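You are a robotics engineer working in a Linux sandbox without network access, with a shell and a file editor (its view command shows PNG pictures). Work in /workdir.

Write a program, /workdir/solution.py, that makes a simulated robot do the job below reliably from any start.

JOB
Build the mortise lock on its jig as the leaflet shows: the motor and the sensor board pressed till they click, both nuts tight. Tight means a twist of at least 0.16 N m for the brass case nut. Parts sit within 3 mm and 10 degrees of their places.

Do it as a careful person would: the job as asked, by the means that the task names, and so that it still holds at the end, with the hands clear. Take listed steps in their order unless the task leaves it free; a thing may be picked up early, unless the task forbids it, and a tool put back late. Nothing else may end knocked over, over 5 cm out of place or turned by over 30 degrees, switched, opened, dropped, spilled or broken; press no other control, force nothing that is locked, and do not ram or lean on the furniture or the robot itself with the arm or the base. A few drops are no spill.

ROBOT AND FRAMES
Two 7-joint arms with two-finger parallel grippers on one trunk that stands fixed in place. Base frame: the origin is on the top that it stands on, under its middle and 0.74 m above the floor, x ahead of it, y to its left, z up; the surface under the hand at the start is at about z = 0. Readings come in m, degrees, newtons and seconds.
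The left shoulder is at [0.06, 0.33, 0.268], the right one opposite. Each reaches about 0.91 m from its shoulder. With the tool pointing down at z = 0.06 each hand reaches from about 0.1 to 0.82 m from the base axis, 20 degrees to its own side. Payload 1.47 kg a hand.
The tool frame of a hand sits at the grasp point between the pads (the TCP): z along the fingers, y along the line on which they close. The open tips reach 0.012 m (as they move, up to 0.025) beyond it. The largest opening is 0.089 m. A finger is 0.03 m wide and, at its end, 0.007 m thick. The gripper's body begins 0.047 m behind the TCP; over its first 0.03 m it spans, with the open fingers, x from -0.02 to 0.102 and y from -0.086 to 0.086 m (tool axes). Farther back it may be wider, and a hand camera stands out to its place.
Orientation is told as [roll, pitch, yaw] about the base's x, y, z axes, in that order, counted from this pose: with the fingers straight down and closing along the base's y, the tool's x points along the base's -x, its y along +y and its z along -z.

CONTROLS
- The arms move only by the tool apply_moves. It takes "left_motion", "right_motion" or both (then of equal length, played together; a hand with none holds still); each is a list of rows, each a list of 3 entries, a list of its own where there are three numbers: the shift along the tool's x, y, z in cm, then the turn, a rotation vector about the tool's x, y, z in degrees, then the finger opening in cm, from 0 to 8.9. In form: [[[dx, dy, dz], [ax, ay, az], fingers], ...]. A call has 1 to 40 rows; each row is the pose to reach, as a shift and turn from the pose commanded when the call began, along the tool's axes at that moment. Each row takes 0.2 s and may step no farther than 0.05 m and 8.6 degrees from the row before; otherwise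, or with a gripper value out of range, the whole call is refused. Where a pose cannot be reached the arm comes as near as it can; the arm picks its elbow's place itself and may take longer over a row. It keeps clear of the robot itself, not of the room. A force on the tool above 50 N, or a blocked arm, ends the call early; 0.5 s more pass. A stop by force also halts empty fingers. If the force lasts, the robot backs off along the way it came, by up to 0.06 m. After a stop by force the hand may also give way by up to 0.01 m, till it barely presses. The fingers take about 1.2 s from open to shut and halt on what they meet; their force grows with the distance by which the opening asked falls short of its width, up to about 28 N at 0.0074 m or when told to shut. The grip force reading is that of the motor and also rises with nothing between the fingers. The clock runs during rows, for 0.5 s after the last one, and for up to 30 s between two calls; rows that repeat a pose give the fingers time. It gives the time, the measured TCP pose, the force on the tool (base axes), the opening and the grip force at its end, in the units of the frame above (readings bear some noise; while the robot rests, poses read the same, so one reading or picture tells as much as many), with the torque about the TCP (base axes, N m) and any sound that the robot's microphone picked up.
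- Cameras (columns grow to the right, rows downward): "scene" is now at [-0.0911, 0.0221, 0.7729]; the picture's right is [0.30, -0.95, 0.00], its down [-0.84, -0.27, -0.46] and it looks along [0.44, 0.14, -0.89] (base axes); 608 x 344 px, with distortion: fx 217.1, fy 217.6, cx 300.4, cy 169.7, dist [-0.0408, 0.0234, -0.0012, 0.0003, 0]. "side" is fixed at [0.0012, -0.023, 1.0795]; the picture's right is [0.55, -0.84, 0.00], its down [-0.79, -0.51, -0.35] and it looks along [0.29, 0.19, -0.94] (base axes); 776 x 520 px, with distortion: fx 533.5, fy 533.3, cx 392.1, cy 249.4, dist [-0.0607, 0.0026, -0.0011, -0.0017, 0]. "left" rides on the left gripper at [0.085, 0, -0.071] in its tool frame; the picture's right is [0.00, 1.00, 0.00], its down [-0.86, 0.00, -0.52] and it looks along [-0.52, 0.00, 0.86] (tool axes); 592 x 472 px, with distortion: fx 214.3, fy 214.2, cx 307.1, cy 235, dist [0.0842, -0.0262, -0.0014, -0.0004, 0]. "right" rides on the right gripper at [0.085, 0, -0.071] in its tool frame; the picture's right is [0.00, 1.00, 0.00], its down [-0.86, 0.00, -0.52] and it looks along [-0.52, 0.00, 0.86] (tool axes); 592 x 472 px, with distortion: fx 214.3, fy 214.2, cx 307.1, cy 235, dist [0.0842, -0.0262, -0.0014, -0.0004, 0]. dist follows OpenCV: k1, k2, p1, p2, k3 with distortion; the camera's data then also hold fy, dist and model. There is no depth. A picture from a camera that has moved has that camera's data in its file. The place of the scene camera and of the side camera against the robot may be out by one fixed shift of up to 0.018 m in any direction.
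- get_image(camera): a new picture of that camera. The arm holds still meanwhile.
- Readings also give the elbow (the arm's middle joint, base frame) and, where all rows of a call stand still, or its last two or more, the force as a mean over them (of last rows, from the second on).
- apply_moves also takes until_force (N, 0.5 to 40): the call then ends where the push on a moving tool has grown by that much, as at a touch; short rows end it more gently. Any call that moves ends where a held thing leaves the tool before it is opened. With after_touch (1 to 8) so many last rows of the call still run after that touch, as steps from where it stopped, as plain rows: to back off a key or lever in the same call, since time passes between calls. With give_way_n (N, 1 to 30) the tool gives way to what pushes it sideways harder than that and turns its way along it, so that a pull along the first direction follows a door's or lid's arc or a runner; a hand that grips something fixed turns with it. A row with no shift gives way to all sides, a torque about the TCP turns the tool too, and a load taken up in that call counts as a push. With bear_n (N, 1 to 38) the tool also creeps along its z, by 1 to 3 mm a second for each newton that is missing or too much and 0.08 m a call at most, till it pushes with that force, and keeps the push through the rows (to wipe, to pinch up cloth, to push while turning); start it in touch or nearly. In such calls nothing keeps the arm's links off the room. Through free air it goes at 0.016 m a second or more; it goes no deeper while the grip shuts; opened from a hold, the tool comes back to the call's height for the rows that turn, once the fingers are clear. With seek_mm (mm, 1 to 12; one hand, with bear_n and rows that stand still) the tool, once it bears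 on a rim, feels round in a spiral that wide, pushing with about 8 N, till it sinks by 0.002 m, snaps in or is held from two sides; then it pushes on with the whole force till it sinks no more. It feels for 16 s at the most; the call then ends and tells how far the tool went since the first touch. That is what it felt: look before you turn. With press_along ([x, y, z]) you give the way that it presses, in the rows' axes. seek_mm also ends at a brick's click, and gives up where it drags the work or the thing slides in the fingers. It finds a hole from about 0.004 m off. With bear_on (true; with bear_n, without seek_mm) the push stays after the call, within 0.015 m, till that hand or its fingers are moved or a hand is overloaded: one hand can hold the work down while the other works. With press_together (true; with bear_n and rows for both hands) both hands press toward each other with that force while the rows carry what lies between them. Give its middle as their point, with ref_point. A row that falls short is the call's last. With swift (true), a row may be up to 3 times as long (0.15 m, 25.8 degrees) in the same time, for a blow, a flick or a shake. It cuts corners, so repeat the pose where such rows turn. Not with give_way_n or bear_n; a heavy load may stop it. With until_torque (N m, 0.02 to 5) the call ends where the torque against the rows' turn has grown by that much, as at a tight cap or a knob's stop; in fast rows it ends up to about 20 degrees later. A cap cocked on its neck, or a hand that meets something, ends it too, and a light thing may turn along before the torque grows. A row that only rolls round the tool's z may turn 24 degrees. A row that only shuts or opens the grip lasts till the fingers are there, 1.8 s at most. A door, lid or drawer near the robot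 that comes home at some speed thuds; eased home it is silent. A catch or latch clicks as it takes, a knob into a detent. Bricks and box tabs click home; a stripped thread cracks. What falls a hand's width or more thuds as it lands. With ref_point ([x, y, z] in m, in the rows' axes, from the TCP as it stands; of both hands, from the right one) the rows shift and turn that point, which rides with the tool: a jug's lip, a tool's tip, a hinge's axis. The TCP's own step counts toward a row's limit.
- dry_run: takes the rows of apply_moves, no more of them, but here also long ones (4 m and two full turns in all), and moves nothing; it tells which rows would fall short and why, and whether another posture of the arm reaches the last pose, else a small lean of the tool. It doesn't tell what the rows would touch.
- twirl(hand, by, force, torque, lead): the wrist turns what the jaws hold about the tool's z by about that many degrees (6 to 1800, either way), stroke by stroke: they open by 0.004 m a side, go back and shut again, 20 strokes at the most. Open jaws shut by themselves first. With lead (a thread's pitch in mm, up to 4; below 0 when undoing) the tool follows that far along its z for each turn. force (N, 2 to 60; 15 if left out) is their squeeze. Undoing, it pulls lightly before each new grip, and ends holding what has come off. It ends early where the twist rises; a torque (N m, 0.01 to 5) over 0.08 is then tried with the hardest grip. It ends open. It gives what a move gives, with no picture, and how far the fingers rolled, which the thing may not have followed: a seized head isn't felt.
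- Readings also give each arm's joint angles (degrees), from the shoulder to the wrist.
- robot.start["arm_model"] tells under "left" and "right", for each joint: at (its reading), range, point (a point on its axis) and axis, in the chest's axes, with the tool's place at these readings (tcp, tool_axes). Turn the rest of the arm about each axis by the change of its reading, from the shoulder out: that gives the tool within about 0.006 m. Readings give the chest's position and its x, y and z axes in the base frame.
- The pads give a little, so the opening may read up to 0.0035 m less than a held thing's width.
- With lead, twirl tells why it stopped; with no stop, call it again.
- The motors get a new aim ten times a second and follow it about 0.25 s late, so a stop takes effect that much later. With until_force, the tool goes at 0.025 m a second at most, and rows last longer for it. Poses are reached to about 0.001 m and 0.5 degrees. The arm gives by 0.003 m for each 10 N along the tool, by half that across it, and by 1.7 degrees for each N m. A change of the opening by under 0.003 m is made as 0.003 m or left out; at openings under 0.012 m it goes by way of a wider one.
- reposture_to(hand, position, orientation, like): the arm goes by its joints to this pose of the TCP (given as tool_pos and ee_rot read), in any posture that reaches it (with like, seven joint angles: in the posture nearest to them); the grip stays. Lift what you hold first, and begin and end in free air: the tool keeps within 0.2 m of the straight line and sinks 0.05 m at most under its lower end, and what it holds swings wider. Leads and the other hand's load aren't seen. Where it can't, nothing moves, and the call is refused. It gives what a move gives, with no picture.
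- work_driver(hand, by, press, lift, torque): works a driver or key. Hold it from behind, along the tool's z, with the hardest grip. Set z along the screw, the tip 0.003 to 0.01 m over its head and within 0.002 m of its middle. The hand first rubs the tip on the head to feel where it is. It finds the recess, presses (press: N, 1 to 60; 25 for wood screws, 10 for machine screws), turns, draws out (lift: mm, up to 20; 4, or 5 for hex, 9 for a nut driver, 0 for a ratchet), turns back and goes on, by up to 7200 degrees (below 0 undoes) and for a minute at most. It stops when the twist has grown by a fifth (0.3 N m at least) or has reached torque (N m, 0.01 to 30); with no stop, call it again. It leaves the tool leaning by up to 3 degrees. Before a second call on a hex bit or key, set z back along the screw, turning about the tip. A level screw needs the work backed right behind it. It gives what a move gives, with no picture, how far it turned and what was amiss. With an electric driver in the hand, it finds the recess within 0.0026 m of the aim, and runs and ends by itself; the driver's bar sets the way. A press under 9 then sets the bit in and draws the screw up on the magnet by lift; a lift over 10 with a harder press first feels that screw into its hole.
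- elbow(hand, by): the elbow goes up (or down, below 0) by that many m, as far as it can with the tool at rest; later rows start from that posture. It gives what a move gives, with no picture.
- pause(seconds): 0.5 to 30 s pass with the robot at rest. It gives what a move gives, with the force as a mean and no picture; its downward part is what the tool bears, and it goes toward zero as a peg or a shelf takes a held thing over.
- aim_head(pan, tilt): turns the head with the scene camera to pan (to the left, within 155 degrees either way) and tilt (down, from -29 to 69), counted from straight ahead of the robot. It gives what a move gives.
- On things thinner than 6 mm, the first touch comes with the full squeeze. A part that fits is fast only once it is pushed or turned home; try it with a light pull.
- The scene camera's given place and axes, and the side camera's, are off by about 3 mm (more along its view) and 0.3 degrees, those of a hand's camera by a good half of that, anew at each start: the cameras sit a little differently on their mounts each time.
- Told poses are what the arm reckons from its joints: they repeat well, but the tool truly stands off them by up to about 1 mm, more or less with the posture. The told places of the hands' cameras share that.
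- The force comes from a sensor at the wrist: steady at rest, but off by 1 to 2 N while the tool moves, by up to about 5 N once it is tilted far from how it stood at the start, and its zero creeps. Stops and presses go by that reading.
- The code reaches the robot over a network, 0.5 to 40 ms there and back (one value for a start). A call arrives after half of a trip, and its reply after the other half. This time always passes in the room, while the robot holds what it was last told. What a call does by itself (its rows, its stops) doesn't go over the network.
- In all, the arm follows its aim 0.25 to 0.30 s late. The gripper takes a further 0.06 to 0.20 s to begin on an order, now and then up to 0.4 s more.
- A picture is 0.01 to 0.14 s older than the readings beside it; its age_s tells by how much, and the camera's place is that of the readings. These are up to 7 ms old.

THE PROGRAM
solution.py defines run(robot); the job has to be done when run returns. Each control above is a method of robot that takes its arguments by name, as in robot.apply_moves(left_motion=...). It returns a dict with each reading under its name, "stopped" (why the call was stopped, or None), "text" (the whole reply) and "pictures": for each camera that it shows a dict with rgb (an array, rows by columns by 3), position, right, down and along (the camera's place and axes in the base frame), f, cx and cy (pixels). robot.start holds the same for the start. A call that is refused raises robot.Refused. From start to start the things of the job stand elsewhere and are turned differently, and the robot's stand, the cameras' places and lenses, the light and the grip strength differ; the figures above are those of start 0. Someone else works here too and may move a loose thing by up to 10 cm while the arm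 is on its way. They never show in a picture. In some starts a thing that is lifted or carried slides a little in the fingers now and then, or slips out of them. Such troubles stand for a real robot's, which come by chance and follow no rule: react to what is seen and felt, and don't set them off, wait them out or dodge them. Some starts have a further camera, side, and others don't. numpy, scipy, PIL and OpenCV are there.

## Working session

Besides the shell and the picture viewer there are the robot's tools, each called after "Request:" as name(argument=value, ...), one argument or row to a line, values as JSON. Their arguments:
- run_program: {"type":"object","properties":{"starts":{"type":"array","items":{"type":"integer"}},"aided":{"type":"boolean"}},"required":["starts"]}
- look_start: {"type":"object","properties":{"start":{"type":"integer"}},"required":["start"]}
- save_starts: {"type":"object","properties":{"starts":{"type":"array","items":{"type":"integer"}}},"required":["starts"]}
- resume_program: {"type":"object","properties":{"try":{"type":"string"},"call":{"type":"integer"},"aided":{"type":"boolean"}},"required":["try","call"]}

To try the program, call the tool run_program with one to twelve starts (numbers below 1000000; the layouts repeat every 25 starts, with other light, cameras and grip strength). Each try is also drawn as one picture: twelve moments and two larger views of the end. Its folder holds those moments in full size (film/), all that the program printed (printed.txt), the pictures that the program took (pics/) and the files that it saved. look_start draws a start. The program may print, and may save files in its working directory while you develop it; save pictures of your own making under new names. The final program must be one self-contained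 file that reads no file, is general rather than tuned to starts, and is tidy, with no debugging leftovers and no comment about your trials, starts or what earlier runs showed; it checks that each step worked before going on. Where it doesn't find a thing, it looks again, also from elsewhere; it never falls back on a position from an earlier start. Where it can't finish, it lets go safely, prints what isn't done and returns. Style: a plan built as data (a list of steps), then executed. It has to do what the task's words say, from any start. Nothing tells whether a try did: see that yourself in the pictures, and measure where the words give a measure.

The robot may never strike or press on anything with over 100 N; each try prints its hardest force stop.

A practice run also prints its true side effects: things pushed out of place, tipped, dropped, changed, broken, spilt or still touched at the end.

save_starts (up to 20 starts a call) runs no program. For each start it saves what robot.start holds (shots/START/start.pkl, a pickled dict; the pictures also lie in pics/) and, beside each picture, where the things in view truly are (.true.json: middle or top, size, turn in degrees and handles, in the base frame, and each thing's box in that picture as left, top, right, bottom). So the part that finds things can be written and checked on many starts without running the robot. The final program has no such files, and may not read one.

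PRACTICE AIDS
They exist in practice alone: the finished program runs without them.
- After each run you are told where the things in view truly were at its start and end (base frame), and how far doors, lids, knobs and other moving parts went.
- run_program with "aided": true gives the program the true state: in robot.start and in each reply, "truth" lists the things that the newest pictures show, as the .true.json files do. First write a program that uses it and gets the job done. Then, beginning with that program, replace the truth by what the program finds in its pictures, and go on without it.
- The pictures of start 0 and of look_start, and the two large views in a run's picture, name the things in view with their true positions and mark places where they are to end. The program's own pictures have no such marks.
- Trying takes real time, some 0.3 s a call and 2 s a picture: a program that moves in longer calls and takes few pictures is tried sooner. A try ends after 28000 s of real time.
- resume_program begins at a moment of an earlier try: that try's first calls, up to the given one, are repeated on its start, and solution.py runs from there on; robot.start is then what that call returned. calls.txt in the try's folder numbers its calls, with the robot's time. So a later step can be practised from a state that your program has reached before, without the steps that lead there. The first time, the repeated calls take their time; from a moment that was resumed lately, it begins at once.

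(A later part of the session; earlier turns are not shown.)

```bash
cd /workdir && cat src/d_find.py
```

```text
# ---------------------------------------------------------------- finding things by colour and outline

# Ranges of log(red / green), log(blue / green) and log brightness, all measured against the mat.
COLOURS = {
    'mat': (-0.2, 0.2, -0.08, 0.08, -1.2, 0.4),
    'black': (0.35, 0.7, 0.1, 0.4, -3.0, -0.65),
    'grey': (0.48, 0.62, 0.24, 0.38, -0.5, 0.4),
    'steel': (0.45, 0.65, 0.15, 0.36, -0.5, 1.2),
    'white': (0.53, 0.66, 0.17, 0.32, 0.42, 1.2),
    'print': (0.45, 1.1, -0.2, 0.36, -1.5, 1.2),
    'brass': (0.6, 0.92, -1.2, -0.1, -0.8, 1.2),
    'yellow': (0.58, 0.82, -1.0, -0.3, -0.3, 1.2),
    'bronze': (0.8, 1.05, -0.35, -0.08, -1.1, 0.3),
    'orange': (0.95, 1.4, -0.65, -0.12, -0.4, 0.8),
    'card': (0.75, 1.25, -0.8, -0.15, -0.8, 0.9),
    'red': (1.15, 2.6, -0.12, 0.25, -0.9, 0.6),
    'blue': (-0.2, 0.25, 0.65, 1.2, -0.8, 0.6),
    'green': (-1.5, -0.4, -0.55, -0.15, -1.3, 0.1),
}


def colour_image(view, colour):
    """How well each pixel fits a colour, from 0 to 1."""
    if not view.colours:
        rgb = view.rgb + 4
        green = (rgb[..., 0] < 0.74 * rgb[..., 1]) & (rgb[..., 2] < 0.92 * rgb[..., 1]) & (view.free > 0)
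        mat = np.median(rgb[green], 0) if green.any() else np.array([65.0, 114.0, 86.0])
        logs = np.log(rgb / mat)
        view.colours['measures'] = np.array([logs[..., 0] - logs[..., 1], logs[..., 2] - logs[..., 1],
                                             np.log((rgb / mat * [0.48, 1, 0.67]).max(2))], np.float16)
    if colour not in view.colours:
        measures, ranges = view.colours['measures'].astype(np.float32), np.reshape(COLOURS[colour], (3, 2))
        miss = sum(((m - np.clip(m, *r)) / soft) ** 2 for m, r, soft in zip(measures, ranges, (0.12, 0.1, 0.25)))
        view.colours[colour] = (255 * np.exp(-miss)).astype(np.uint8)
    return view.colours[colour] / np.float32(255)


def cover_up(view, mask, pieces, placement, grow=0):
    """Clears the pixels of a mask that some pieces cover."""
    for piece in pieces:
        points = apply(inv(view.pose) @ placement, piece.points)
        if (points[:, 2] < 10).any():
            a, b = points[points[:, 2] >= 10, None], points[None, points[:, 2] < 10]
            points = np.r_[a[:, 0], (a + (b - a) * (a[..., 2:] - 10) / (a[..., 2:] - b[..., 2:])).reshape(-1, 3)]
        if len(points):
            outline = cv2.convexHull(np.round(view.project(points)).astype(np.int32))
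            cv2.fillConvexPoly(mask, outline, 0)
            if grow:
                cv2.polylines(mask, [outline], True, 0, 2 * grow)


class Chart:
    """What some pictures show on a level plane, cell by cell."""
    CELL = 2.0

    def __init__(self, views, z):
        eyes = np.array([v.pose[:3, 3] for v in views])
        reach = np.maximum(1.5 * eyes[:, 2:], 200)
        self.z, self.corner = z, (eyes[:, :2] - reach).min(0)
        self.size = np.ceil(((eyes[:, :2] + reach).max(0) - self.corner) / self.CELL).astype(int) + 1
        self.weight, self.sheets, self.layers = np.zeros(self.size, np.float32), [], {}
        for view, eye, r in zip(views, eyes, reach):
            window = tuple(slice(a, b) for a, b in zip(self.cells(eye[:2] - r), self.cells(eye[:2] + r)))
            xy = self.corner + self.CELL * np.moveaxis(np.mgrid[window], 0, -1)
            points = np.dstack([xy, np.full(xy.shape[:2], z)])
            uv = view.pixels(points).astype(np.float32)
            distance = norm(points - eye, axis=2)
            weight = view.look_up(view.free, uv) * ((eye[2] - z) / distance) ** 4 * (250 / distance) ** 2
            self.weight[window] += weight
            self.sheets.append((view, window, uv, weight.astype(np.float32)))

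    def cells(self, xy):
        return np.clip(np.round((xy - self.corner) / self.CELL).astype(int), 0, self.size - 1)

    def table(self):
        """The cells within the outline of the mat."""
        mat = ndimage.binary_opening(self.layer('mat', True) > 0.6, iterations=3)
        inside = np.zeros(self.size, np.uint8)
        if mat.any():
            cv2.fillConvexPoly(inside, cv2.convexHull(np.argwhere(mat)[:, ::-1].astype(np.int32)), 1)
        return inside > 0

    def bare_spots(self):
        """Points on the mat, each with the radius of bare mat around it."""
        mat = ndimage.binary_closing(self.layer('mat', True) > 0.5, iterations=2)
        radius = self.CELL * ndimage.distance_transform_edt(mat)[::10, ::10]
        return level(self.corner + 10 * self.CELL * np.argwhere(radius > 0), radius[radius > 0])

    def taken(self, things):
        """The cells that known things fill."""
        cells = np.zeros(self.size, np.uint8)
        for thing in things:
            for piece in thing.shape.solids:
                points = apply(thing.pose, piece.points)
                if points[:, 2].max() > self.z - 4:
                    outline = np.round((points[:, :2] - self.corner) / self.CELL).astype(np.int32)
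                    cv2.fillConvexPoly(cells, cv2.convexHull(outline[:, ::-1].copy()), 1)
        return cells > 0

    def layer(self, colour, any_view=False):
        """A colour's fit in each cell: the mean of the pictures, or the best of them."""
        if (colour, any_view) not in self.layers:
            layer = np.zeros(self.size, np.float32)
            for view, window, uv, weight in self.sheets:
                seen = view.look_up(colour_image(view, colour), uv)
                if any_view:
                    layer[window] = np.maximum(layer[window], seen * (weight > 0))
                else:
                    layer[window] += seen * weight / (self.weight[window] + 1e-9)
            self.layers[colour, any_view] = layer
        return self.layers[colour, any_view]


@functools.cache
def stencil(shape):
    """Sample points on a shape's top, by colour, and on a ring around it."""
    size = (shape.high - shape.low)[:2]
    step, band = max(1.0, np.sqrt(size.prod()) / 30), 1.5 + size.max() / 80
    axes = [np.arange(a - 3 * band, b + 3 * band, step) for a, b in zip(shape.low[:2], shape.high[:2])]
    grid = level(np.stack(np.meshgrid(*axes), -1).reshape(-1, 2), 0.0)
    outside, colours = np.full(len(grid), np.inf), np.full(len(grid), '', object)
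    for piece in sorted((p for p in shape.pieces if p.colour or p.flat), key=lambda p: p.points[:, 2].max()):
        if np.ptp(piece.points[:, :2], axis=0).min() > 0:
            sides = ConvexHull(piece.points[:, :2]).equations
            gap = (grid[:, :2] @ sides[:, :2].T + sides[:, 2]).max(1)
            outside = np.minimum(outside, gap)
            colours[gap < 0] = np.where(gap[gap < 0] < -0.6 * band, piece.colour, '')
            grid[gap < 0, 2] = piece.points[:, 2].max() - max(np.ptp(piece.points[:, 2]) - 20, 0) / 2
    groups = {c: grid[colours == c] for c in sorted(set(colours) - {'', 'green'})}
    shuffle = np.random.default_rng(0).permutation
    ring = grid[(outside > band) & (outside < 3 * band)]
    return {c: shuffle(g)[:120 // len(groups)] for c, g in groups.items()}, shuffle(ring)[:160]


def colour_match(views, shape, placement):
    """How well a shape's top shows its colours at this pose, from 0 to 1."""
    shares = []
    for colour, points in stencil(shape)[0].items():
        fit, count = 0.0, 0
        for view in views:
            uv = view.pixels(apply(placement, points))[None]
            seen = view.look_up(view.free, uv) > 0
            fit += view.look_up(colour_image(view, colour), uv)[seen].sum()
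            count += seen.sum()
        shares.append((fit + 0.5) / (count + 2))
    return float(np.exp(np.mean(np.log(shares))))


def tint(views, shape, placement):
    """How well the faces that look up show their colours, however the shape lies, from 0 to 1."""
    points, normals, colours = shape.facets
    up, shares = normals @ placement[2, :3] > 0.5, []
    for colour in set(colours[up]) - {'green'}:
        uvs = [view.pixels(apply(placement, points[up & (colours == colour)]))[None] for view in views]
        shares.append(np.mean([v.look_up(colour_image(v, colour), uv) for v, uv in zip(views, uvs)]) + 0.02)
    return float(np.exp(np.mean(np.log(shares)))) if shares else 0.3


def clearest(views, shape, placement, count):
    """The pictures that show a thing best."""
    points = apply(placement, shape.points)

    def worth(view):
        ray = points.mean(0) - view.pose[:3, 3]
        return view.look_up(view.free, view.pixels(points)[None]).mean() * ray[2] ** 2 / norm(ray) ** 4

    return sorted((v for v in views if worth(v) > 0), key=worth, reverse=True)[:count]


@dataclass(eq=False)
class Thing:
    """Something on the table, and how to search for it."""
    name: str
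    period: float = 360.0       # the turn after which it looks the same; 0 if it is round
    levels: tuple = (10,)       # heights over its foot at which it shows its colours
    foot: float = 0.0           # the height at which it rests
    ground: tuple = ('mat',)    # the colours around it; none for any but its own
    stand: str = ''             # what it stands on or in at first
    tall: bool = False          # furniture: it hides things, and faces the robot
    roll: float = 360.0         # the turn about its y axis after which it looks the same
    pose: np.ndarray = None
    last: np.ndarray = None     # where it was before it was lost

    def lose(self):
        if self.pose is not None:
            self.pose, self.last = None, apply(self.pose, self.shape.middle)

    @property
    def shape(self):
        return SHAPES[self.name]

    @property
    def large(self):
        return (self.shape.high - self.shape.low).max() > 150

    def twins(self):
        """The turns that leave it looking the same."""
        return np.array([pose(yaw=yaw) @ about(self.shape.middle, [0, 0, 0, 0, roll, 0])
                         for yaw in np.arange(0, 360, self.period or 7.5) for roll in np.arange(0, 360, self.roll)])

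    def righted(self, placement):
        """The most upright of the poses that look the same."""
        poses = placement @ self.twins
        return poses[(poses[:, 2, 2] - 0.1 * np.abs(poses[:, 2, 0])).argmax()]

    def rest_tilts(self):
        return np.array([tilt_of(self.righted(rest)) for rest in self.shape.rests])

    def lay(self, placement):
        """Takes a pose as its own; one that is about upright is taken as just that."""
        self.pose = self.righted(placement)
        if tilt_of(self.pose) < 7:
            x, y, z = apply(self.pose, self.shape.middle) - apply(pose(yaw=yaw_of(self.pose)), self.shape.middle)
            self.foot = z if z > 2.5 else 0.0
            self.pose = pose(x, y, self.foot, yaw_of(self.pose))

    def alike(self, one, other, distance, angle):
        """Tells whether two of its poses look the same, to within a distance and an angle."""
        turns = np.einsum('ij,nij->n', one[:3, :3], (other @ self.twins)[:, :3, :3])
        return (norm(apply(one, self.shape.middle) - apply(other, self.shape.middle)) < distance
                and turns.max() > 1 + 2 * np.cos(np.radians(angle)))

    @property
    def stands(self):
        return self.pose is not None and tilt_of(self.pose) < 0.01 and abs(self.pose[2, 3] - self.foot) < 3

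    def clearance(self, points):
        return self.shape.clearance(apply(inv(self.pose), points), inv(self.pose)[:3, 2])


class Search:
    """Looks for things in one set of pictures."""

    def __init__(self, views):
        self.views, self.charts = views, {}

    def find(self, thing, others, hints=()):
        """The best fit of a thing that keeps clear of the others; hints are poses worth trying."""
        self.charts = {z: self.charts.get(z) or Chart(self.views, z) for z in np.add(thing.levels, thing.foot)}
        charts, shape, best = list(self.charts.values()), thing.shape, Fit()
        prior, reach = ([10, 10, 0, 0, 0, 4], 12) if thing.large else ([4, 4, 0, 0, 0, 8 if thing.period else 0], 6)
        candidates = self._candidates(charts, thing, charts[0].taken(others))
        top = max((score for score, _ in candidates), default=0.0)
        for score, guess in [(max(top, 0.5), upright(hint)) for hint in hints] + candidates:
            guess[2, 3] = thing.foot
            views = clearest(self.views, shape, guess, 6 if thing.large else 3)
            if not views:
                continue
            fit = fit_pose(shape, views, guess, prior, reach)
            fit = fit_pose(shape, views, fit.pose, prior, reach / 2 + 1)
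            middle = apply(fit.pose, [[*shape.middle[:2], shape.high[2] / 2]])
            colour = colour_match(views, shape, fit.pose) if not thing.tall else 1.0
            trace('candidate', thing.name, score, fit.match, colour, untwist(fit.pose))
            fit.worth = score * colour * fit.match ** 2
            if fit.worth > best.worth and min(other.clearance(middle)[0] for other in others) > 0:
                best = fit
        return best if best.worth > (0.01 if thing.large else 0.035) else Fit()

    @staticmethod
    def _candidates(charts, thing, taken):
        """The places and turns at which a thing's stencil best fits the charts."""
        (groups, ring), chart = stencil(thing.shape), charts[0]
        unknown = taken | (chart.weight == 0)
        inside = {c: np.min([np.where(k.weight > 0, k.layer(c), chart.layer(c)) * (1 - 0.8 * k.layer('mat', True))
                             for k in charts], 0) for c in groups}
        key = min(groups, key=lambda c: inside[c].sum())
        around = np.max([chart.layer(g, True) for g in thing.ground], 0) if thing.ground else 1 - inside[key]
        anchor = groups[key][norm(groups[key] - groups[key].mean(0), axis=1).argmin(), :2]
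        radius = norm(thing.shape.points[:, :2] - anchor, axis=1).max()
        stride, margin = int(1 + radius / 45), int((radius + 40) / chart.CELL)
        free = chart.table & ~taken
        likely = ndimage.maximum_filter((inside[key] > 0.25) & free, int(radius / 2) if thing.large else 1) & free
        seeds = np.argwhere(likely[::stride, ::stride]) * stride
        if not len(seeds):
            return []

        def evidence(fit, doubt, blind):
            fit = np.pad(np.where(unknown, blind, fit), margin, constant_values=blind)
            return np.log(doubt + (1 - doubt) * fit).astype(np.float32).ravel()

        tests = [(points, evidence(inside[c], 0.08, 0.3) / len(groups)) for c, points in groups.items()]
        tests.append((ring, evidence(around, 0.15, 0.6)))
        pitch = np.array([chart.size[1] + 2 * margin, 1])
        start, xy, period = (seeds + margin) @ pitch, chart.corner + chart.CELL * seeds, max(thing.period, 1)
        yaws = np.arange(-120, -59, 3) if thing.tall else np.arange(0, period, 15 if radius < 20 else 10 if radius < 60 else 5)
        scores, found = np.ones((len(yaws), len(seeds))), []
        for row, yaw in zip(scores, yaws):
            for points, layer in tests:
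                steps = np.round((points[:, :2] - anchor) @ pose(yaw=yaw)[:2, :2].T / chart.CELL).astype(int)
                row *= np.exp(layer[start[:, None] + steps @ pitch].mean(1))
        while len(found) < 6 and scores.max() > max([0.1] + [0.55 * score for score, _ in found]):
            i, j = np.unravel_index(scores.argmax(), scores.shape)
            found.append((scores[i, j], pose(*xy[j], 0, yaws[i]) @ pose(*-anchor)))
            alike = np.abs(wrap(yaws - yaws[i], period)) < 40
            scores[np.ix_(alike, norm(xy - xy[j], axis=1) < max(10, radius / 2))] = 0
        return found


class Traces:
    """What some pictures show of a part that may lie anywhere and any way up."""

    def __init__(self, views, part, others):
        self.views, self.part, self.others, self.random = views, part, others, np.random.default_rng(0)
        points, normals, colours = part.shape.facets
        chosen = self.random.permutation(np.flatnonzero(colours != 'green'))[:150]
        self.samples, self.normals = points[chosen], normals[chosen]
        self.odds = [self._odds(view, set(colours[chosen])) for view in views]

    def _odds(self, view, colours):
        """Log odds, pixel by pixel, that a picture shows the part and not what is known to be there."""
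        clear = {}
        for thing in self.others:
            for piece in thing.shape.pieces:
                if piece.colour and not thing.tall:
                    cover_up(view, clear.setdefault(piece.colour, view.free.copy()), [piece], thing.pose, 1)
        usual = np.max([colour_image(view, 'mat')] + [colour_image(view, c) * (1 - m) for c, m in clear.items()], 0)
        own = np.max([colour_image(view, colour) for colour in colours], 0)
        return cv2.blur(np.log((0.3 + 0.7 * own) / (0.15 + 0.85 * usual)) * view.free, (3, 3))

    def odds_at(self, points, normals=None):
        """The mean odds, over the pictures, of a table of points; with normals, each counts by the area it shows."""
        total, weights = 0.0, 0.5
        for view, odds in zip(self.views, self.odds):
            uv, rays = view.pixels(points), view.pose[:3, 3] - points
            distance = norm(rays, axis=-1)
            shown = 1 if normals is None else 4 * np.maximum((rays * normals).sum(-1), 0) / distance
            weight = view.look_up(view.free, uv) * (250 / distance) ** 2
            total, weights = total + weight * shown * view.look_up(odds, uv), weights + weight
        return total / weights

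    def clearance(self, points):
        return np.min([thing.clearance(points) for thing in self.others], 0)

    def places(self, outline, count):
        """The likeliest places within an outline on the table."""
        x, y = (np.arange(a, b, 4.0) for a, b in zip(outline.min(0), outline.max(0)))
        grid = np.stack(np.meshgrid(x, y, np.arange(4.0, 56, 6), indexing='ij'), -1)
        sides = ConvexHull(outline).equations
        inside = (grid[:, :, 0, :2] @ sides[:, :2].T + sides[:, 2]).max(2) < 0
        odds = self.odds_at(grid.reshape(len(x), -1, 3)).reshape(grid.shape[:3]) * inside[..., None]
        size = np.sort(self.part.shape.high - self.part.shape.low)[1]
        gaps = self.clearance(grid[odds > 0])
        odds[odds > 0] *= (gaps > -3) & (np.minimum(gaps, grid[odds > 0, 2]) < 12 + size / 2)
        odds, places = ndimage.gaussian_filter(odds, (size / 16, size / 16, 0.5)), []
        while len(places) < count and odds.max() > 0.15:
            places.append(grid[np.unravel_index(odds.argmax(), odds.shape)])
            odds[norm(grid[:, :, 0, :2] - places[-1][:2], axis=2) < 12 + size] = 0
        return places

    def score(self, poses):
        """How well each of many poses covers the part's traces, and keeps above the table."""
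        turns = poses[:, :3, :3].transpose(0, 2, 1)
        points = self.samples @ turns + poses[:, None, :3, 3]
        return self.odds_at(points, self.normals @ turns).mean(1) + 0.2 * np.minimum(points[..., 2].min(1) + 1, 0)

    def _stir(self, poses, sizes):
        """Poses shifted and turned at random."""
        moved, middles = poses.copy(), poses[:, :3, :3] @ self.part.shape.middle
        steps = self.random.normal(0, sizes, (len(poses), 6))
        spins = Rotation.from_rotvec(steps[:, 3:], degrees=True)
        moved[:, :3, :3] = spins.as_matrix() @ poses[:, :3, :3]
        moved[:, :3, 3] += middles - spins.apply(middles) + steps[:, :3]
        return moved

    def _guesses(self, place, rests, freedom):
        """Unlike poses that cover the traces around a place, starting from rests on the table."""
        freedom = np.array(freedom)
        poses = self._stir(rests[self.random.integers(len(rests), size=200)], freedom * [0, 0, 0, 25, 25, 0])
        poses = self._stir(poses, [0, 0, 0, 0, 0, 1000])
        spots = self.samples[self.random.integers(len(self.samples), size=len(poses))]
        poses[:, :3, 3] += (place - np.einsum('nij,nj->ni', poses[:, :3, :3], spots) - poses[:, :3, 3]) * freedom[:3]
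        scores = self.score(poses)
        for size in np.geomspace(6, 0.6, 45):
            moved = self._stir(poses, size * freedom * [1, 1, 1, 2.5, 2.5, 2.5])
            gains = self.score(moved) - scores
            poses[gains > 0], scores = moved[gains > 0], scores + np.maximum(gains, 0)
            best = np.argsort(-scores)[:int(len(poses) * 0.98)]
            poses, scores = poses[best], scores[best]
        guesses = []
        for T in poses:
            if len(guesses) < 6 and not any(self.part.alike(T, G, 6, 25) for G in guesses):
                guesses.append(T)
        return guesses

    def _support(self, placement):
        """How likely the part is to stay in a pose: it must touch something, and alone it lies low and steady."""
        shape, points = self.part.shape, apply(placement, self.part.shape.facets[0])
        gaps, low = self.clearance(points), points[:, 2].min()
        steady = (shape.rests[:, 2, :3] @ placement[2, :3]).max() > np.cos(np.radians(10))
        alone = np.exp(-(low / 4) ** 2) * (1 if steady else 0.5)
        propped = 0.9 * np.exp(-(max(gaps.min(), 0) / 4) ** 2 - (min(low, 0) / 4) ** 2)
        lowest = (shape.rests[:, 2] @ [*shape.centre, 1]).min() / (apply(placement, shape.centre)[2] - low)
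        return max(alone, propped) * (gaps > -2.5).mean() ** 3 * lowest ** 0.15

    def _settle(self, guess, freedom=(1,) * 6):
        """The fit of the part's edges near a guess, with its worth."""
        shape, fit = self.part.shape, Fit(pose=guess)
        for reach in (6, 4):
            fit = fit_pose(shape, self.views, fit.pose, np.maximum(freedom, 0.2) * reach / [2, 2, 2, 0.6, 0.6, 0.6], reach)
        scale = np.mean([v.focal[0] / norm(apply(fit.pose, shape.middle) - v.pose[:3, 3]) for v in self.views])
        shown = fit.length / (scale * len(self.views) * 2 * (shape.high - shape.low).sum())
        score, colour = self.score(fit.pose[None])[0], tint(self.views, shape, fit.pose)
        fit.worth = (max(fit.match - 0.15, 0) * self._support(fit.pose)
                     * np.sqrt(shown * np.sqrt(colour) * np.clip(0.5 + 0.4 * score, 0, None)))
        trace('guess', self.part, fit, score, colour, shown, self._support(fit.pose))
        return fit

    def locate(self, outline, hints=()):
        """The best fit of the part within an outline; hints are poses worth trying."""
        rests, fits = self.part.shape.rests, [self._settle(hint) for hint in hints]
        for place in self.places(outline, 3):
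            for some, freedom in ((rests[:1], (1, 1, 0, 0, 0, 1)), (rests[1:], (1, 1, 0, 0, 0, 1)),
                                  (rests[:1], (1, 1, 1, 0, 0, 1)), (rests[:1], (1,) * 6), (rests, (1,) * 6)):
                fits += [self._settle(guess, freedom) for guess in self._guesses(place, some, freedom)]
        for fit in sorted(fits, key=lambda fit: -fit.worth)[:3]:
            flips = [fit.pose @ about(self.part.shape.middle, turn) for turn in 180 * np.eye(6)[3:]]
            fits += map(self._settle, [*flips, *self._stir(np.array([fit.pose] * 5), [1.5, 1.5, 1.5, 9, 9, 9])])
        return max(fits, key=lambda fit: fit.worth, default=Fit())
```

```bash
cd /workdir && cat src/e_arm.py src/f_plan.py
```

```text
# ---------------------------------------------------------------- the hands and their moves

DOWN = np.diag([-1.0, 1.0, -1.0, 1.0])
SHUT, WIDEST = 2.5, 88.0
COLUMNS = {'right': np.array([60.0, -330.0]), 'left': np.array([60.0, 330.0])}


def hand_pose(x, y, z, yaw, lean=(0.0, 0.0)):
    """A tool pose with the fingers down; at yaw 0 they close along y and the camera is toward -x."""
    return twist([x, y, z, *lean, 0.0]) @ pose(yaw=yaw) @ DOWN


def split(tool):
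    """The position, yaw and lean that make up a tool pose."""
    up = -tool[:3, 2]
    axis = np.array([-up[1], up[0]])
    lean = axis / max(norm(axis), 1e-9) * np.degrees(np.arctan2(norm(axis), up[2]))
    return tool[:3, 3].copy(), yaw_of(twist([0, 0, 0, *-lean, 0]) @ tool @ DOWN), lean


def raised(tool, rise):
    """The tool drawn back along its fingers until it stands that much higher."""
    return tool @ pose(z=rise / tool[2, 2])


def aloft(tool, height):
    """The tool drawn back a little and then lifted, until it stands at least that high."""
    back = raised(tool, np.clip(height - tool[2, 3], 0, -80 * tool[2, 2]))
    return pose(z=max(height - back[2, 3], 0)) @ back


def tip_reach(opening):
    """How far the fingertips reach beyond the TCP."""
    return np.sqrt(55.0 ** 2 - (opening / 2 - 9) ** 2) - 30


def skin(x0, x1, y0, y1, z0, z1, steps, margin):
    """Points on the faces of a box, each with the margin that it needs."""
    axes = [np.linspace(a, b, int(np.ceil((b - a) / s)) + 1) for a, b, s in zip((x0, y0, z0), (x1, y1, z1), steps)]
    grid = np.stack(np.meshgrid(*axes, indexing='ij'), -1)
    outer = np.ones(grid.shape[:3], bool)
    outer[1:-1, 1:-1, 1:-1] = False
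    return level(grid[outer], margin)


@functools.cache
def skin_of(shape):
    """Points on the faces of the box around a shape."""
    return skin(*np.c_[shape.low, shape.high].ravel(), (6, 6, 30), 0)[:, :3]


# Boxes in the tool's axes; a finger's are counted from the inner edge of its tip.
FINGER = (((-15.2, 15.2, 0, 7, -40, 0), (2.6, 3.5, 10), 0), ((-8, 8, 7, 14.1, -40, -7), (2.7, 2.4, 11), 0),
          ((-12, 12, 0, 24, -55, -35), (6, 6, 20), 1), ((-12, 12, 10, 42, -75, -47), (6, 6, 14), 2))
PALM = (((-21, 21, -52, 52, -77, -47), (7, 7, 30), 3), ((-38, 38, -52, 52, -150, -77), (19, 18, 37), 3),
        ((66, 104, -22, 22, -110, -52), (7, 7, 29), 3), ((-48, 48, -48, 48, -300, -150), (24, 24, 50), 5))
FINGER_SKIN, PALM_SKIN = (np.concatenate([skin(*b, s, m) for b, s, m in boxes]) for boxes in (FINGER, PALM))
FINGER_PIECES = [block(*b) for b, _, _ in FINGER]
# Points on the hand, and how far the robot keeps each from the columns' axes.
GUARDS = np.array([[0, 30, -30, 121], [0, -30, -30, 121], [0, 30, -60, 128], [0, -30, -60, 128],
                   [0, 0, -250, 177], [85, 0, -90, 98]], float)


def finger_poses(opening):
    return [pose(yaw=side) @ pose(0, opening / 2, tip_reach(opening)) for side in (0, 180)]


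def hand_skin(opening):
    fingers = [level(apply(T, FINGER_SKIN[:, :3]), FINGER_SKIN[:, 3]) for T in finger_poses(opening)]
    return np.concatenate(fingers + [PALM_SKIN])


class Setback(Exception):
    """Something didn't go as planned; the step can be tried anew."""


class NoWay(Setback):
    """A hand can't get to a pose, and hasn't set out for it."""


class Arm:
    """One arm with its gripper and camera."""

    def __init__(self, robot, side):
        self.robot, self.side, self.base = robot, side, COLUMNS[side]
        self.mount = np.eye(4)          # the camera's measured pose against its told one
        self.calibrated = False
        self.held = self.hold = None    # the part in the fingers and its pose in the tool's frame
        self.width = 0.0                # the part's width between the pads
        self.heard = ''
        self.read(robot.start)
        self.aim, self.gap = self.tool, WIDEST

    def read(self, reply):
        turn = np.eye(4)
        turn[:3, :3] = Rotation.from_euler('xyz', reply[f'{self.side}_ee_rot'], degrees=True).as_matrix()
        self.tool = pose(*1000 * np.array(reply[f'{self.side}_tool_pos'])) @ turn @ DOWN
        self.opening = 1000 * reply[f'{self.side}_opening']
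        self.force = np.array(reply[f'{self.side}_ft_force'])
        self.roll = reply[f'{self.side}_joint angles'][6] * np.sign(self.base[1])
        self.reply = reply
        self.heard += reply.get('heard') or ''
        return reply

    def polar(self, point):
        """A point's distance and bearing from the arm's column."""
        offset = point[:2] - self.base
        return norm(offset), np.degrees(np.arctan2(offset[1], offset[0]))

    def wrist(self, tool):
        """A pose's yaw against its bearing; the wrist can't turn through 0."""
        return (split(tool)[1] - self.polar(tool[:3, 3])[1]) % 360

    def strain(self, tool):
        """A cost for how hard a pose is to reach."""
        distance, wrist = self.polar(tool[:3, 3])[0], self.wrist(tool)
        end, guards = min(wrist, 360 - wrist), apply(tool, GUARDS[:, :3])[:, :2]
        spare = (cdist(list(COLUMNS.values()), guards) - GUARDS[:, 3]).min()
        if distance > 800 or end < 8 or spare < -6:
            return np.inf
        return (distance / 400 + max(45 - end, 0) / 15 + max(260 - distance, 0) * max(100 - end, 0) / 2000
                + max(12 - spare, 0) / 5 + max(self.polar(apply(tool, [0, 0, -400]))[0] - 700, 0) / 25)

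    @property
    def span(self):
        return self.width if self.held else self.gap

    def at(self, distance, bearing):
        return self.base + distance * np.array([np.cos(np.radians(bearing)), np.sin(np.radians(bearing))])

    def route(self, start, goal, step=40.0, turn=8.0):
        """Poses from start to goal: round the column if the way is long, and within the wrist's range."""
        (p, yaw0, lean0), (q, yaw1, lean1) = split(start), split(goal)
        (r0, a0), (r1, a1) = self.polar(p), self.polar(q)
        about = 180 + (self.roll if start is self.aim else 0)
        yaw0, yaw1 = a0 + about + wrap(yaw0 - a0 - about), a1 + (yaw1 - a1) % 360
        curved = norm(q - p) > 120
        length = norm([r1 - r0, max(r0, r1) * np.radians(a1 - a0), q[2] - p[2]]) if curved else norm(q - p)
        count = int(np.ceil(max(length / step, np.hypot(yaw1 - yaw0, norm(lean1 - lean0)) / turn, 1)))
        poses = []
        for t in np.arange(1, count + 1) / count:
            point = p + (q - p) * t
            if curved:
                point[:2] = self.at(r0 + (r1 - r0) * t, a0 + (a1 - a0) * t)
            poses.append(hand_pose(*point, yaw0 + (yaw1 - yaw0) * t, lean0 + (lean1 - lean0) * t))
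        return poses

    def course(self, stops, step=40.0, turn=8.0):
        return [T for a, b in zip([self.aim] + stops, stops) for T in self.route(a, b, step, turn)]

    def rows(self, poses):
        moves = [untwist(inv(self.aim) @ T) for T in poses]
        for before, move in zip(moves, moves[1:]):
            if norm(move[3:] - before[3:]) > 180:
                move[3:] *= 1 - 360 / norm(move[3:])
        return {f'{self.side}_motion': [[(m[:3] / 10).tolist(), m[3:].tolist(), self.gap / 10] for m in moves]}

    def reaches(self, stops):
        poses = self.course(stops, 100, 30)
        answer = self.robot.dry_run(**self.rows(poses[::-1][::len(poses) // 41 + 1][::-1]))['text']
        trace('dry', self.side, answer)
        return 'short' not in answer

    def play(self, poses, **guard):
        """Runs through the poses and tells whether a guard ended the move."""
        for first in range(0, len(poses), 40):
            batch = poses[first:first + 40]
            stopped = self.read(self.robot.apply_moves(**self.rows(batch), **guard))['stopped']
            miss = untwist(inv(batch[-1]) @ self.tool)
            off = norm(miss[:3]) > 5 or norm(miss[3:]) > 3
            if guard and stopped:
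                self.aim = min(self.course(batch, 0.25), key=lambda T: norm((T - self.tool)[:3, 3]))
            else:
                self.aim = self.tool if stopped or off else batch[-1] @ twist(0.3 * miss)
            trace('play', self, len(batch), guard, stopped, miss)
            if self.held and not max(self.width - 4, SHUT) < self.opening < self.width + 4:
                raise Setback(f'the {self.held.name} slipped in the fingers')
            if guard and stopped:
                return True
            if stopped or (off and not guard):
                raise Setback(f'the {self.side} arm did not get through: {stopped}')
        return False

    def go(self, *stops, step=40.0):
        poses = self.course(list(stops), step)
        self.play(poses + poses[-1:])

    def feel(self, *stops, step=1.5, force=4.0):
        """Creeps along the stops and tells whether something was touched on the way."""
        return self.play(self.course(list(stops), step), until_force=force)

    def push(self, depth):
        """Aims deeper into what the hand touches, so that the arm's spring presses on it, and eases any side load."""
        goal = pose(*self.force[:2] / 8, -depth) @ self.aim
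        poses = self.course([goal], 1.5)
        stopped = self.read(self.robot.apply_moves(**self.rows(poses + poses[-1:])))['stopped']
        self.aim = self.tool if stopped else goal
        trace('play', self, len(poses), 'push', stopped, untwist(inv(goal) @ self.tool))

    def set_gap(self, gap):
        gap = min(gap, WIDEST)
        if gap != self.gap:
            self.gap = gap
            self.read(self.robot.apply_moves(**self.rows([self.aim])))

    def twirl(self, by, **how):
        """Turns what is between the fingers, which end open; tells why that stopped, if it did."""
        stopped = self.read(self.robot.twirl(hand=self.side, by=by, **how))['stopped']
        self.aim, self.gap = self.tool, self.opening
        return stopped

    def lift_elbow(self):
        self.read(self.robot.elbow(hand=self.side, by=0.3))

    def picture(self):
        view = View(self.robot.get_image(camera=self.side)['pictures'][self.side])
        view.arm, view.tool, view.pose = self, self.tool, view.told @ self.mount
        view.free[int(view.centre[1] + 0.73 * view.focal[1]):] = 0
        for finger in finger_poses(self.width if self.held else self.opening):
            cover_up(view, view.free, FINGER_PIECES, self.tool @ finger, 1 if self.calibrated else 5)
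        trace('picture', view)
        return view


# ---------------------------------------------------------------- the plan

@dataclass
class Grip:
    """A family of ways to hold a part, in the part's frame; the first of each list is the best."""
    width: float
    tips: tuple                 # heights of the fingertips
    shifts: tuple = (0,)        # places along the fingers' width
    turns: tuple = (90,)        # 90 closes along the part's x, 0 along its y
    centre: tuple = (0, 0)
    squares: bool = True        # whether the pads turn the part square to themselves

    def tools(self):
        """Each tool pose with a cost for its rank."""
        ranked = itertools.product(enumerate(self.tips), enumerate(self.shifts), enumerate(self.turns), (0, 180))
        for (i, tips), (j, shift), (k, turn), flip in ranked:
            place = pose(*self.centre, 0, turn) @ pose(shift, 0, tips + tip_reach(self.width), flip)
            yield 0.5 * i + 0.15 * j + 0.15 * k, place @ DOWN


def pinch(points, shift, tips):
    """Where pads of a given place and depth meet some points: cost, middle and width; None if they can't hold."""
    depth = np.minimum(tips - points[:, 2], 15.2 - np.abs(points[:, 0] - shift))
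    if depth.max() < 2:
        return None
    sides = points[depth > -1, 1].min(), points[depth > -1, 1].max()
    spots, width = [(depth >= 2) & (np.abs(points[:, 1] - side) < 0.5) for side in sides], sides[1] - sides[0]
    if not (spots[0].any() and spots[1].any() and 6 < width < WIDEST - 12):
        return None
    if cdist(*(points[spot][:, ::2] for spot in spots)).min() > 1.5 + 0.1 * width:
        return None
    bite = min(depth[spot].max() for spot in spots)
    lever = norm(np.mean([points[spot, ::2].mean(0) for spot in spots], 0))
    return 0.3 * max(6 - bite, 0) + lever / 15 + width / 40, np.mean(sides), width


def pinches(part):
    """Grips of any turn and lean on a part as it lies: cost, tool pose in the part's frame, and width."""
    shape, found = part.shape, []
    axes = [(pose(yaw=turn), 0.5 * bool(part.period and turn % 90)) for turn in range(0, 180, 15)]
    for (axis, skew), lean in itertools.product(axes + [(twist([0, 0, 0, 90, 0, 0]), 0)], range(0, 360, 15)):
        frame = pose(*shape.centre) @ axis @ twist([0, 0, 0, 0, lean, 0])
        ahead, aside, down, height = (part.pose @ frame)[2] * [1, 1, -1, 1]
        if down < 0.45 or abs(aside) > 0.55:
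            continue
        points = apply(inv(frame), shape.facets[0])
        awkward = skew + np.degrees(np.arccos(min(down, 1))) / 25 + 3 * abs(aside)
        for shift in range(-40, 41, 5):
            top = points[np.abs(points[:, 0] - shift) < 13, 2].min(initial=99)
            table = (height + shift * ahead - 15.2 * abs(ahead) - 0.4) / down
            for tips in {min(top + bite, table) for bite in (3.4, 6.5, 13)}:
                if hold := pinch(points, shift, tips):
                    cost, middle, width = hold
                    tool = frame @ pose(shift, middle, tips - tip_reach(width))
                    found += [(cost + awkward, tool @ pose(yaw=flip), width) for flip in (0, 180)]
    return found


def best_rest(part, tool, width):
    """The most upright rest that a hand with this grip can bring a part to: cost, rest, and pose for letting go."""
    shape, tips = part.shape, np.arange(-48, 49, 12)
    poses = shape.rests[:, None] @ np.array([tool @ twist([0, 0, 0, 0, tip, 0]) @ inv(tool) for tip in tips])
    poses[..., :3, 3] = -poses[..., :3, :3] @ shape.centre
    poses[..., 2, 3] = -(poses[..., 2, :3] @ shape.points.T).min(2)
    # A part that is let go tipped settles on its rest, as long as its centre sinks all the way there.
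    heights, settles = poses[..., 2, :3] @ shape.centre + poses[..., 2, 3], np.tile(tips == 0, (len(poses), 1))
    for side in (1, -1):
        rising = np.logical_and.accumulate(np.diff(heights[:, 4::side]) > 0.05, axis=1)
        settles[:, 4 + side::side][:, :3] = rising[:, 1:]
    tools, hand = (poses @ tool)[..., 2, :], hand_skin(width + 5)
    leans = np.degrees(np.arccos(np.clip(-tools[..., 2], -1, 1)))
    fit, drops = settles & (leans < 66), np.full(leans.shape, np.inf)
    drops[fit] = np.maximum((2 * hand[:, 3] - tools[fit, :3] @ hand[:, :3].T).max(1) - tools[fit, 3], 0)
    costs = np.where(drops < 4, part.rest_tilts[:, None] / 10 + leans / 25 + drops / 2 + np.abs(tips) / 15, np.inf)
    best = np.unravel_index(costs.argmin(), costs.shape)
    return costs[best], shape.rests[best[0]], pose(z=min(drops[best], 4)) @ poses[best]


@dataclass
class Step:
    """One part and its seat in the jig's frame."""
    part: str
    seat: tuple
    grip: Grip
    drop: float = 0.0           # how far over its seat it is let go, where the fingers can't follow
    shy: float = None           # down to this height it keeps a little off the faceplate
    finish: str = 'place'       # place, press or screw
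    proud: float = 1.5          # how far over its seat it may come to rest before that


ROUND = (0, 3, -3, 6, -6)
HUB = Grip(13.8, (11,), ROUND, squares=False)
SLEEVE = Grip(12.9, (10, 13), ROUND, squares=False)
NUT = Grip(23.6, (12.5,), squares=False)
NUT_TORQUE = 0.24               # N m; half as much again as the job asks for

PLAN = [
    Step('spring', (-70, -28.3, 0), Grip(10.8, (2.2,), (4, 6)), drop=3.6),
    Step('latch bolt', (-70, 17.2, 0), Grip(24, (6,), (14, 12)), shy=15),
    Step('dead bolt', (4, 4.05, 0), Grip(33.8, (6,), (27.5, 25)), shy=19.2),
    Step('follower', (*RING, 0), Grip(24.4, (7, 12.5), (3, 0, 6), (0, 15, -15), squares=False)),
    Step('brass tumbler', (4, -5, 4), Grip(21.6, (-1.2,), (-14.5, -12)), drop=1.6),
    Step('blue tumbler', (4, -5, 8), Grip(21.6, (-1.2,), (-14.5,)), drop=1.6),
    Step('copper tumbler', (4, -5, 12), Grip(25.9, (-1.2,), (-14,), centre=(-2.15, 0)), drop=1.6),
    Step('sensor board', (46, 40.5, 0), Grip(25.2, (7.8,), (-7.9,), centre=(0.3, 0)), shy=14, finish='press', proud=3),
    Step('motor', (79, -7.8, 0), Grip(20, (6.5,), (-12, -14, -10)), finish='press', proud=3),
    Step('black gear', (*SMALL_PIN, 0), HUB),
    Step('white gear', (*LARGE_PIN, 0), HUB),
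    Step('sleeve', (*POSTS[0], 0), SLEEVE),
    Step('sleeve', (*POSTS[1], 0), SLEEVE),
    Step('cover', (0, 0, 4.3), Grip(25.5, (20.3,), (0, 3, -3), centre=(4, -1)), shy=18),
    Step('nut', (*POSTS[0], 22.8), NUT, finish='screw', proud=8.5),
    Step('nut', (*POSTS[1], 22.8), NUT, finish='screw', proud=8.5),
    Step('bar', (*RING, 0), Grip(8, (48,))),
]


def inventory():
    """All that is searched for."""
    on_tray = ('white', 'mat')
    return ([Thing('jig', levels=(-5,), foot=FLOOR), Thing('tray', 180, (6,)), Thing('cover'),
             Thing('large carton', 180, (4, 102), ground=(), tall=True),
             Thing('small carton', 180, (4, 81), ground=(), tall=True),
             Thing('leaflet', 360, (4,), tall=True)]
            + [Thing(f'{metal} tumbler', 360, (2,), 16, on_tray, 'pedestal') for metal in ('brass', 'blue', 'copper')]
            + [Thing('bar', 90, (42,), 8, on_tray, 'socket', roll=180), Thing('spring', 180, (6,), roll=7.5),
               Thing('latch bolt', 360, (6,)), Thing('dead bolt', 360, (6,)), Thing('follower', 360, (14,)),
               Thing('sensor board'), Thing('motor'), Thing('black gear', 0), Thing('white gear', 0),
               Thing('sleeve', 0, roll=180), Thing('sleeve', 0, roll=180), Thing('nut', 0), Thing('nut', 0)])


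# Where each hand looks over the table from: distance and bearing from its column, and yaw against the bearing.
STATIONS = {
    'right': ((330, 65, 180), (440, 55, 270), (440, 27, 270), (440, 2, 270), (400, 0, 180), (240, 10, 180),
              (250, 48, 180)),
    'left': ((250, 70, 180), (430, 55, 180), (440, 33, 90), (490, 14, 30), (410, -38, 90), (440, -15, 180),
             (440, 11, 180), (240, 35, 180), (230, -5, 180), (240, -45, 180)),
}
LOOKOUT = 220.0
PARKED = {'left': hand_pose(200, 620, 300, -115), 'right': hand_pose(330, -400, 250, 165)}
```

```bash
cd /workdir && cat src/g_bench.py
```

```text
# ---------------------------------------------------------------- what is where, and how to get there

class Bench:
    """Both arms and all that is known about the table."""

    def __init__(self, robot):
        self.robot = robot
        self.arms = [Arm(robot, side) for side in ('right', 'left')]
        self.fixed = [Thing('column', pose=pose(*arm.base), tall=True) for arm in self.arms]
        self.fixed.append(Thing('pole', pose=pose(), tall=True))
        self.things = inventory()
        self.jig, self.tray = self.things[:2]
        self.fitted = {}                # the parts in the lock, with their poses in the jig's frame
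        self.bare = None                # points of bare mat, each with the free radius around it
        self.working = None             # the arm that is over the table

    def known(self, *apart):
        return [t for t in self.fixed + self.things if t.pose is not None and t not in apart]

    def room(self, tools, opening, apart=None, arm=None):
        """The least gap between the things and a hand, with the arm's load, over some tool poses."""
        hand = hand_skin(opening)
        if arm and arm.held:
            hand, apart = np.r_[hand, level(apply(arm.hold, skin_of(arm.held.shape)), 0)], arm.held
        points = np.concatenate([apply(T, hand[:, :3]) for T in tools])
        margins = np.tile(hand[:, 3], len(tools))
        low = points[:, 2] < 130
        gaps = [(points[:, 2] - margins).min() + 2]
        for thing in self.known(apart):
            near = slice(None) if thing.tall else low
            gaps.append((thing.clearance(points[near]) - margins[near]).min(initial=99) - 3 * thing.tall)
        return min(gaps)

    def lifted(self, arm, tool, rise=0.0, gap=6.0, openings=()):
        """The tool drawn back by at least the rise, until it is in free air, also at other openings."""
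        for more in np.arange(0, 300, 8):
            if all(self.room([raised(tool, rise + more)], o, arm=arm) > gap for o in (arm.span, *openings)):
                break
        return raised(tool, rise + more)

    def draw_back(self, arm, rise, opening):
        """Takes an empty hand into free air and sets its fingers there."""
        tool = self.lifted(arm, arm.aim, rise, openings=((arm.span + opening) / 2, opening))
        if tool[2, 3] > arm.aim[2, 3] + 1:
            arm.go(tool, step=15)
        arm.set_gap(opening)

    def paths(self, arm, start, goal):
        """Free ways from one free pose to another: the lowest first, then those by way of open air."""
        enough = min(8.0, self.room([start, goal], arm.span, arm=arm) - 1)
        bearing = (arm.polar(start[:3, 3])[1] + arm.polar(goal[:3, 3])[1]) / 2
        for detour, height in itertools.product((False, True), (0, 90, 110, 140, 180, 230, 300)):
            via = [hand_pose(*arm.at(330, bearing), max(height, 180), bearing + 180)] * detour
            first, last = ([aloft(T, height)] * int(height > T[2, 3] + 1) for T in (start, goal))
            stops = first + via + last + [goal]
            poses = [T for a, b in zip([start] + stops, stops) for T in arm.route(a, b, 16, 10)]
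            if self.room(poses, arm.span, arm=arm) > enough:
                yield stops

    def travel(self, arm, goal):
        self.take_turn(arm)
        before = arm.wrist(arm.aim)
        stops = next((stops for stops in self.paths(arm, arm.aim, goal) if arm.reaches(stops)), None)
        if stops is None:
            raise NoWay(f'there is no free way for the {arm.side} hand')
        arm.go(*stops)
        if abs(arm.wrist(goal) - before) > 40:
            arm.lift_elbow()

    def take_turn(self, arm):
        """Parks the other arm, so that only one is over the table."""
        if self.working not in (None, arm):
            self.travel(self.working, PARKED[self.working.side])
        self.working = arm

    def look(self, arm, tool=None):
        """A picture from a pose, or from where the hand is."""
        if tool is not None:
            self.travel(arm, tool)
        view = arm.picture()
        for thing in self.known():
            if thing.tall:
                cover_up(view, view.free, thing.shape.solids, thing.pose, 2)
        return view

    def glance(self, arm, tools):
        """Pictures from, or from over, those of some poses that the arm can get to."""
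        views = []
        for tool in tools:
            with contextlib.suppress(NoWay):
                views.append(self.look(arm, self.lifted(arm, tool)))
        return views

    def look_round(self, arm, point):
        """Close pictures of a point from three sides."""
        distance, bearing = arm.polar(point)
        yaws = (270, 180, 90) if arm.wrist(arm.aim) > 180 else (90, 180, 270)
        spot = arm.at(np.clip(distance, 230, 680), bearing)
        return self.glance(arm, [hand_pose(*spot, 102, bearing + yaw) for yaw in yaws])

    def sweep(self):
        """Pictures of the whole table."""
        return [view for arm in sorted(self.arms, key=lambda arm: arm is not self.working)
                for view in self.glance(arm, [hand_pose(*arm.at(distance, bearing), LOOKOUT, bearing + yaw)
                                              for distance, bearing, yaw in STATIONS[arm.side]])]

    def find(self, thing, search):
        hints = [] if thing.pose is None else [thing.pose]
        if thing.name == 'bar' and self.tray.pose is not None:
            hints += [self.tray.pose @ pose(yaw=turn) @ pose(*SOCKET) for turn in (0, 180)]
        return search.find(thing, self.known(thing), hints)

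    def find_all(self, things, search):
        """Finds upright things; where several fit at one place, the best fit takes it and the rest search again."""
        fits = {thing: self.find(thing, search) for thing in things}
        while fits:
            thing = max(fits, key=lambda thing: fits[thing].worth)
            fit = fits.pop(thing)
            trace('found', thing, fit)
            if fit.worth:
                thing.pose = fit.pose
                for other, rival in fits.items():
                    if rival.worth and thing.clearance(apply(rival.pose, [other.shape.middle]))[0] < 8:
                        fits[other] = self.find(other, search)

    def survey(self):
        """Looks over the whole table, calibrates both cameras on the jig and finds everything."""
        if self.working is None:
            for arm in self.arms[::-1]:
                arm.go(pose(z=20) @ arm.aim)
            self.arms[1].go(PARKED['left'])
        views = self.sweep()
        search = Search(views)
        for thing in self.things:
            if thing.large:
                self.find_all([thing], search)
        if self.jig.pose is None:
            raise Setback('the jig is not to be seen')
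        for arm in sorted(self.arms, key=lambda arm: arm is not self.working):
            self.calibrate(arm)
        for view in views:
            view.pose = view.told @ view.arm.mount
        search = Search(views)
        for thing in self.things[1:]:
            if thing.large:
                self.find_all([thing], search)
        self.find_all([thing for thing in self.things if not thing.large], search)
        self.fixed += [Thing(thing.stand, pose=pose(z=-thing.foot) @ thing.pose) for thing in self.known() if thing.stand]
        bare = Chart(views, 0).bare_spots()
        self.bare = bare[cdist(bare[:, :2], list(COLUMNS.values())).min(1) < 700]

    def calibrate(self, arm):
        """Finds how the camera sits on the hand from pictures of the jig."""
        views = self.look_round(arm, self.jig.pose[:3, 3])
        if len(views) < 2:
            raise Setback(f'the {arm.side} hand does not get over the jig')
        cameras, fit = [inv(v.told) @ self.jig.pose for v in views], Fit()
        for reach in (10, 6, 3):
            fit = fit_edges(self.jig.shape, views, lambda x: [twist(x[6:]) @ C @ twist(x[:6]) for C in cameras],
                            [3, 3, 0.01, 0.05, 0.05, 1, 2, 2, 2, 0.25, 0.25, 0.25], reach, start=fit.x)
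        trace('calibrated', arm, fit, self.jig.pose @ twist(fit.x[:6]))
        if fit.match < 0.35:
            raise Setback('the jig does not look as it should')
        arm.mount, arm.calibrated = inv(twist(fit.x[6:])), True
        self.jig.pose = self.jig.pose @ pose(*fit.x[:2], 0, fit.x[5])

    def see(self, part, views):
        """Measures a loose part in close pictures; tells whether it lies about as it was thought to."""
        before, stands, guesses, prior = part.pose, part.stands, [part.pose], [2, 2, 2, 5, 5, 5]
        if stands:
            guesses, prior = [], [2, 2, 0, 0, 0, 4 if part.period else 0]
            found = self.find(part, Search(views))
            if found.worth:
                turn = yaw_of(inv(before) @ found.pose)
                turn -= wrap(turn, part.period) if part.period else 0
                guesses = [found.pose @ pose(yaw=flip - turn) for flip in (0, 180)[:1 + ('tumbler' in part.name)]]
        fit = max((fit_pose(part.shape, views, T, prior, 5) for T in guesses), key=lambda f: f.match, default=Fit())
        trace('see', part, views, fit)
        if fit.match < 0.3 or tint(views, part.shape, fit.pose) < 0.3:
            part.lose()
            return False
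        part.pose = pose(*fit.pose[:2, 3], part.foot, yaw_of(fit.pose)) if stands else fit.pose
        return part.alike(before, part.pose, 4, 13)

    def examine(self, part, place, hints):
        """The best fit of a part in close pictures of a place; a trace far from their middle is followed."""
        for _ in range(2):
            arm = min(self.arms, key=lambda arm: arm.polar(place)[0] + 150 * (arm is not self.working))
            views = self.look_round(arm, place)
            fit = Traces(views, part, self.known(part)).locate(self.bare[:, :2], hints) if views else Fit()
            trace('examined', part, place, fit)
            if fit.worth < 0.15 or norm((apply(fit.pose, part.shape.middle) - place)[:2]) < 70:
                break
            place = apply(fit.pose, part.shape.middle)
        return fit

    def haunts(self, part):
        """The places where a lost part may be: its last one, then the likeliest of the whole table."""
        if part.last is not None:
            yield part.last
        yield from Traces(self.sweep(), part, self.known(part)).places(self.bare[:, :2], 5)

    def hunt(self, part, hints):
        """Searches for a lost part, which may lie any way up."""
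        best = Fit()
        for place in self.haunts(part):
            best = max(best, self.examine(part, place, hints), key=lambda fit: fit.worth)
            if best.worth > (0.22 if place is part.last else 0.33):
                break
        if best.worth < 0.2:
            raise Setback(f'the {part.name} is not to be seen')
        part.lay(best.pose)

    def see_jig(self, views):
        """Measures the jig in close pictures, with what is fitted or held as cover."""
        masks = [view.free.copy() for view in views]
        for view, mask in zip(views, masks):
            if view.arm.held:
                cover_up(view, mask, view.arm.held.shape.solids, view.tool @ view.arm.hold, 3)
        shape = self.jig.shape.behind(np.eye(4), [(part.shape, T) for part, T in self.fitted.items()])
        fit = fit_pose(shape, views, self.jig.pose, [2, 2, 0.1, 0.15, 0.15, 0.5], 6, masks)
        trace('jig', shape, views, fit)
        if fit.match < 0.3:
            raise Setback('the jig does not look as it should')
        self.jig.pose = pose(*fit.pose[:2, 3], FLOOR, yaw_of(fit.pose))
        for part, T in self.fitted.items():
            part.pose = self.jig.pose @ T
```

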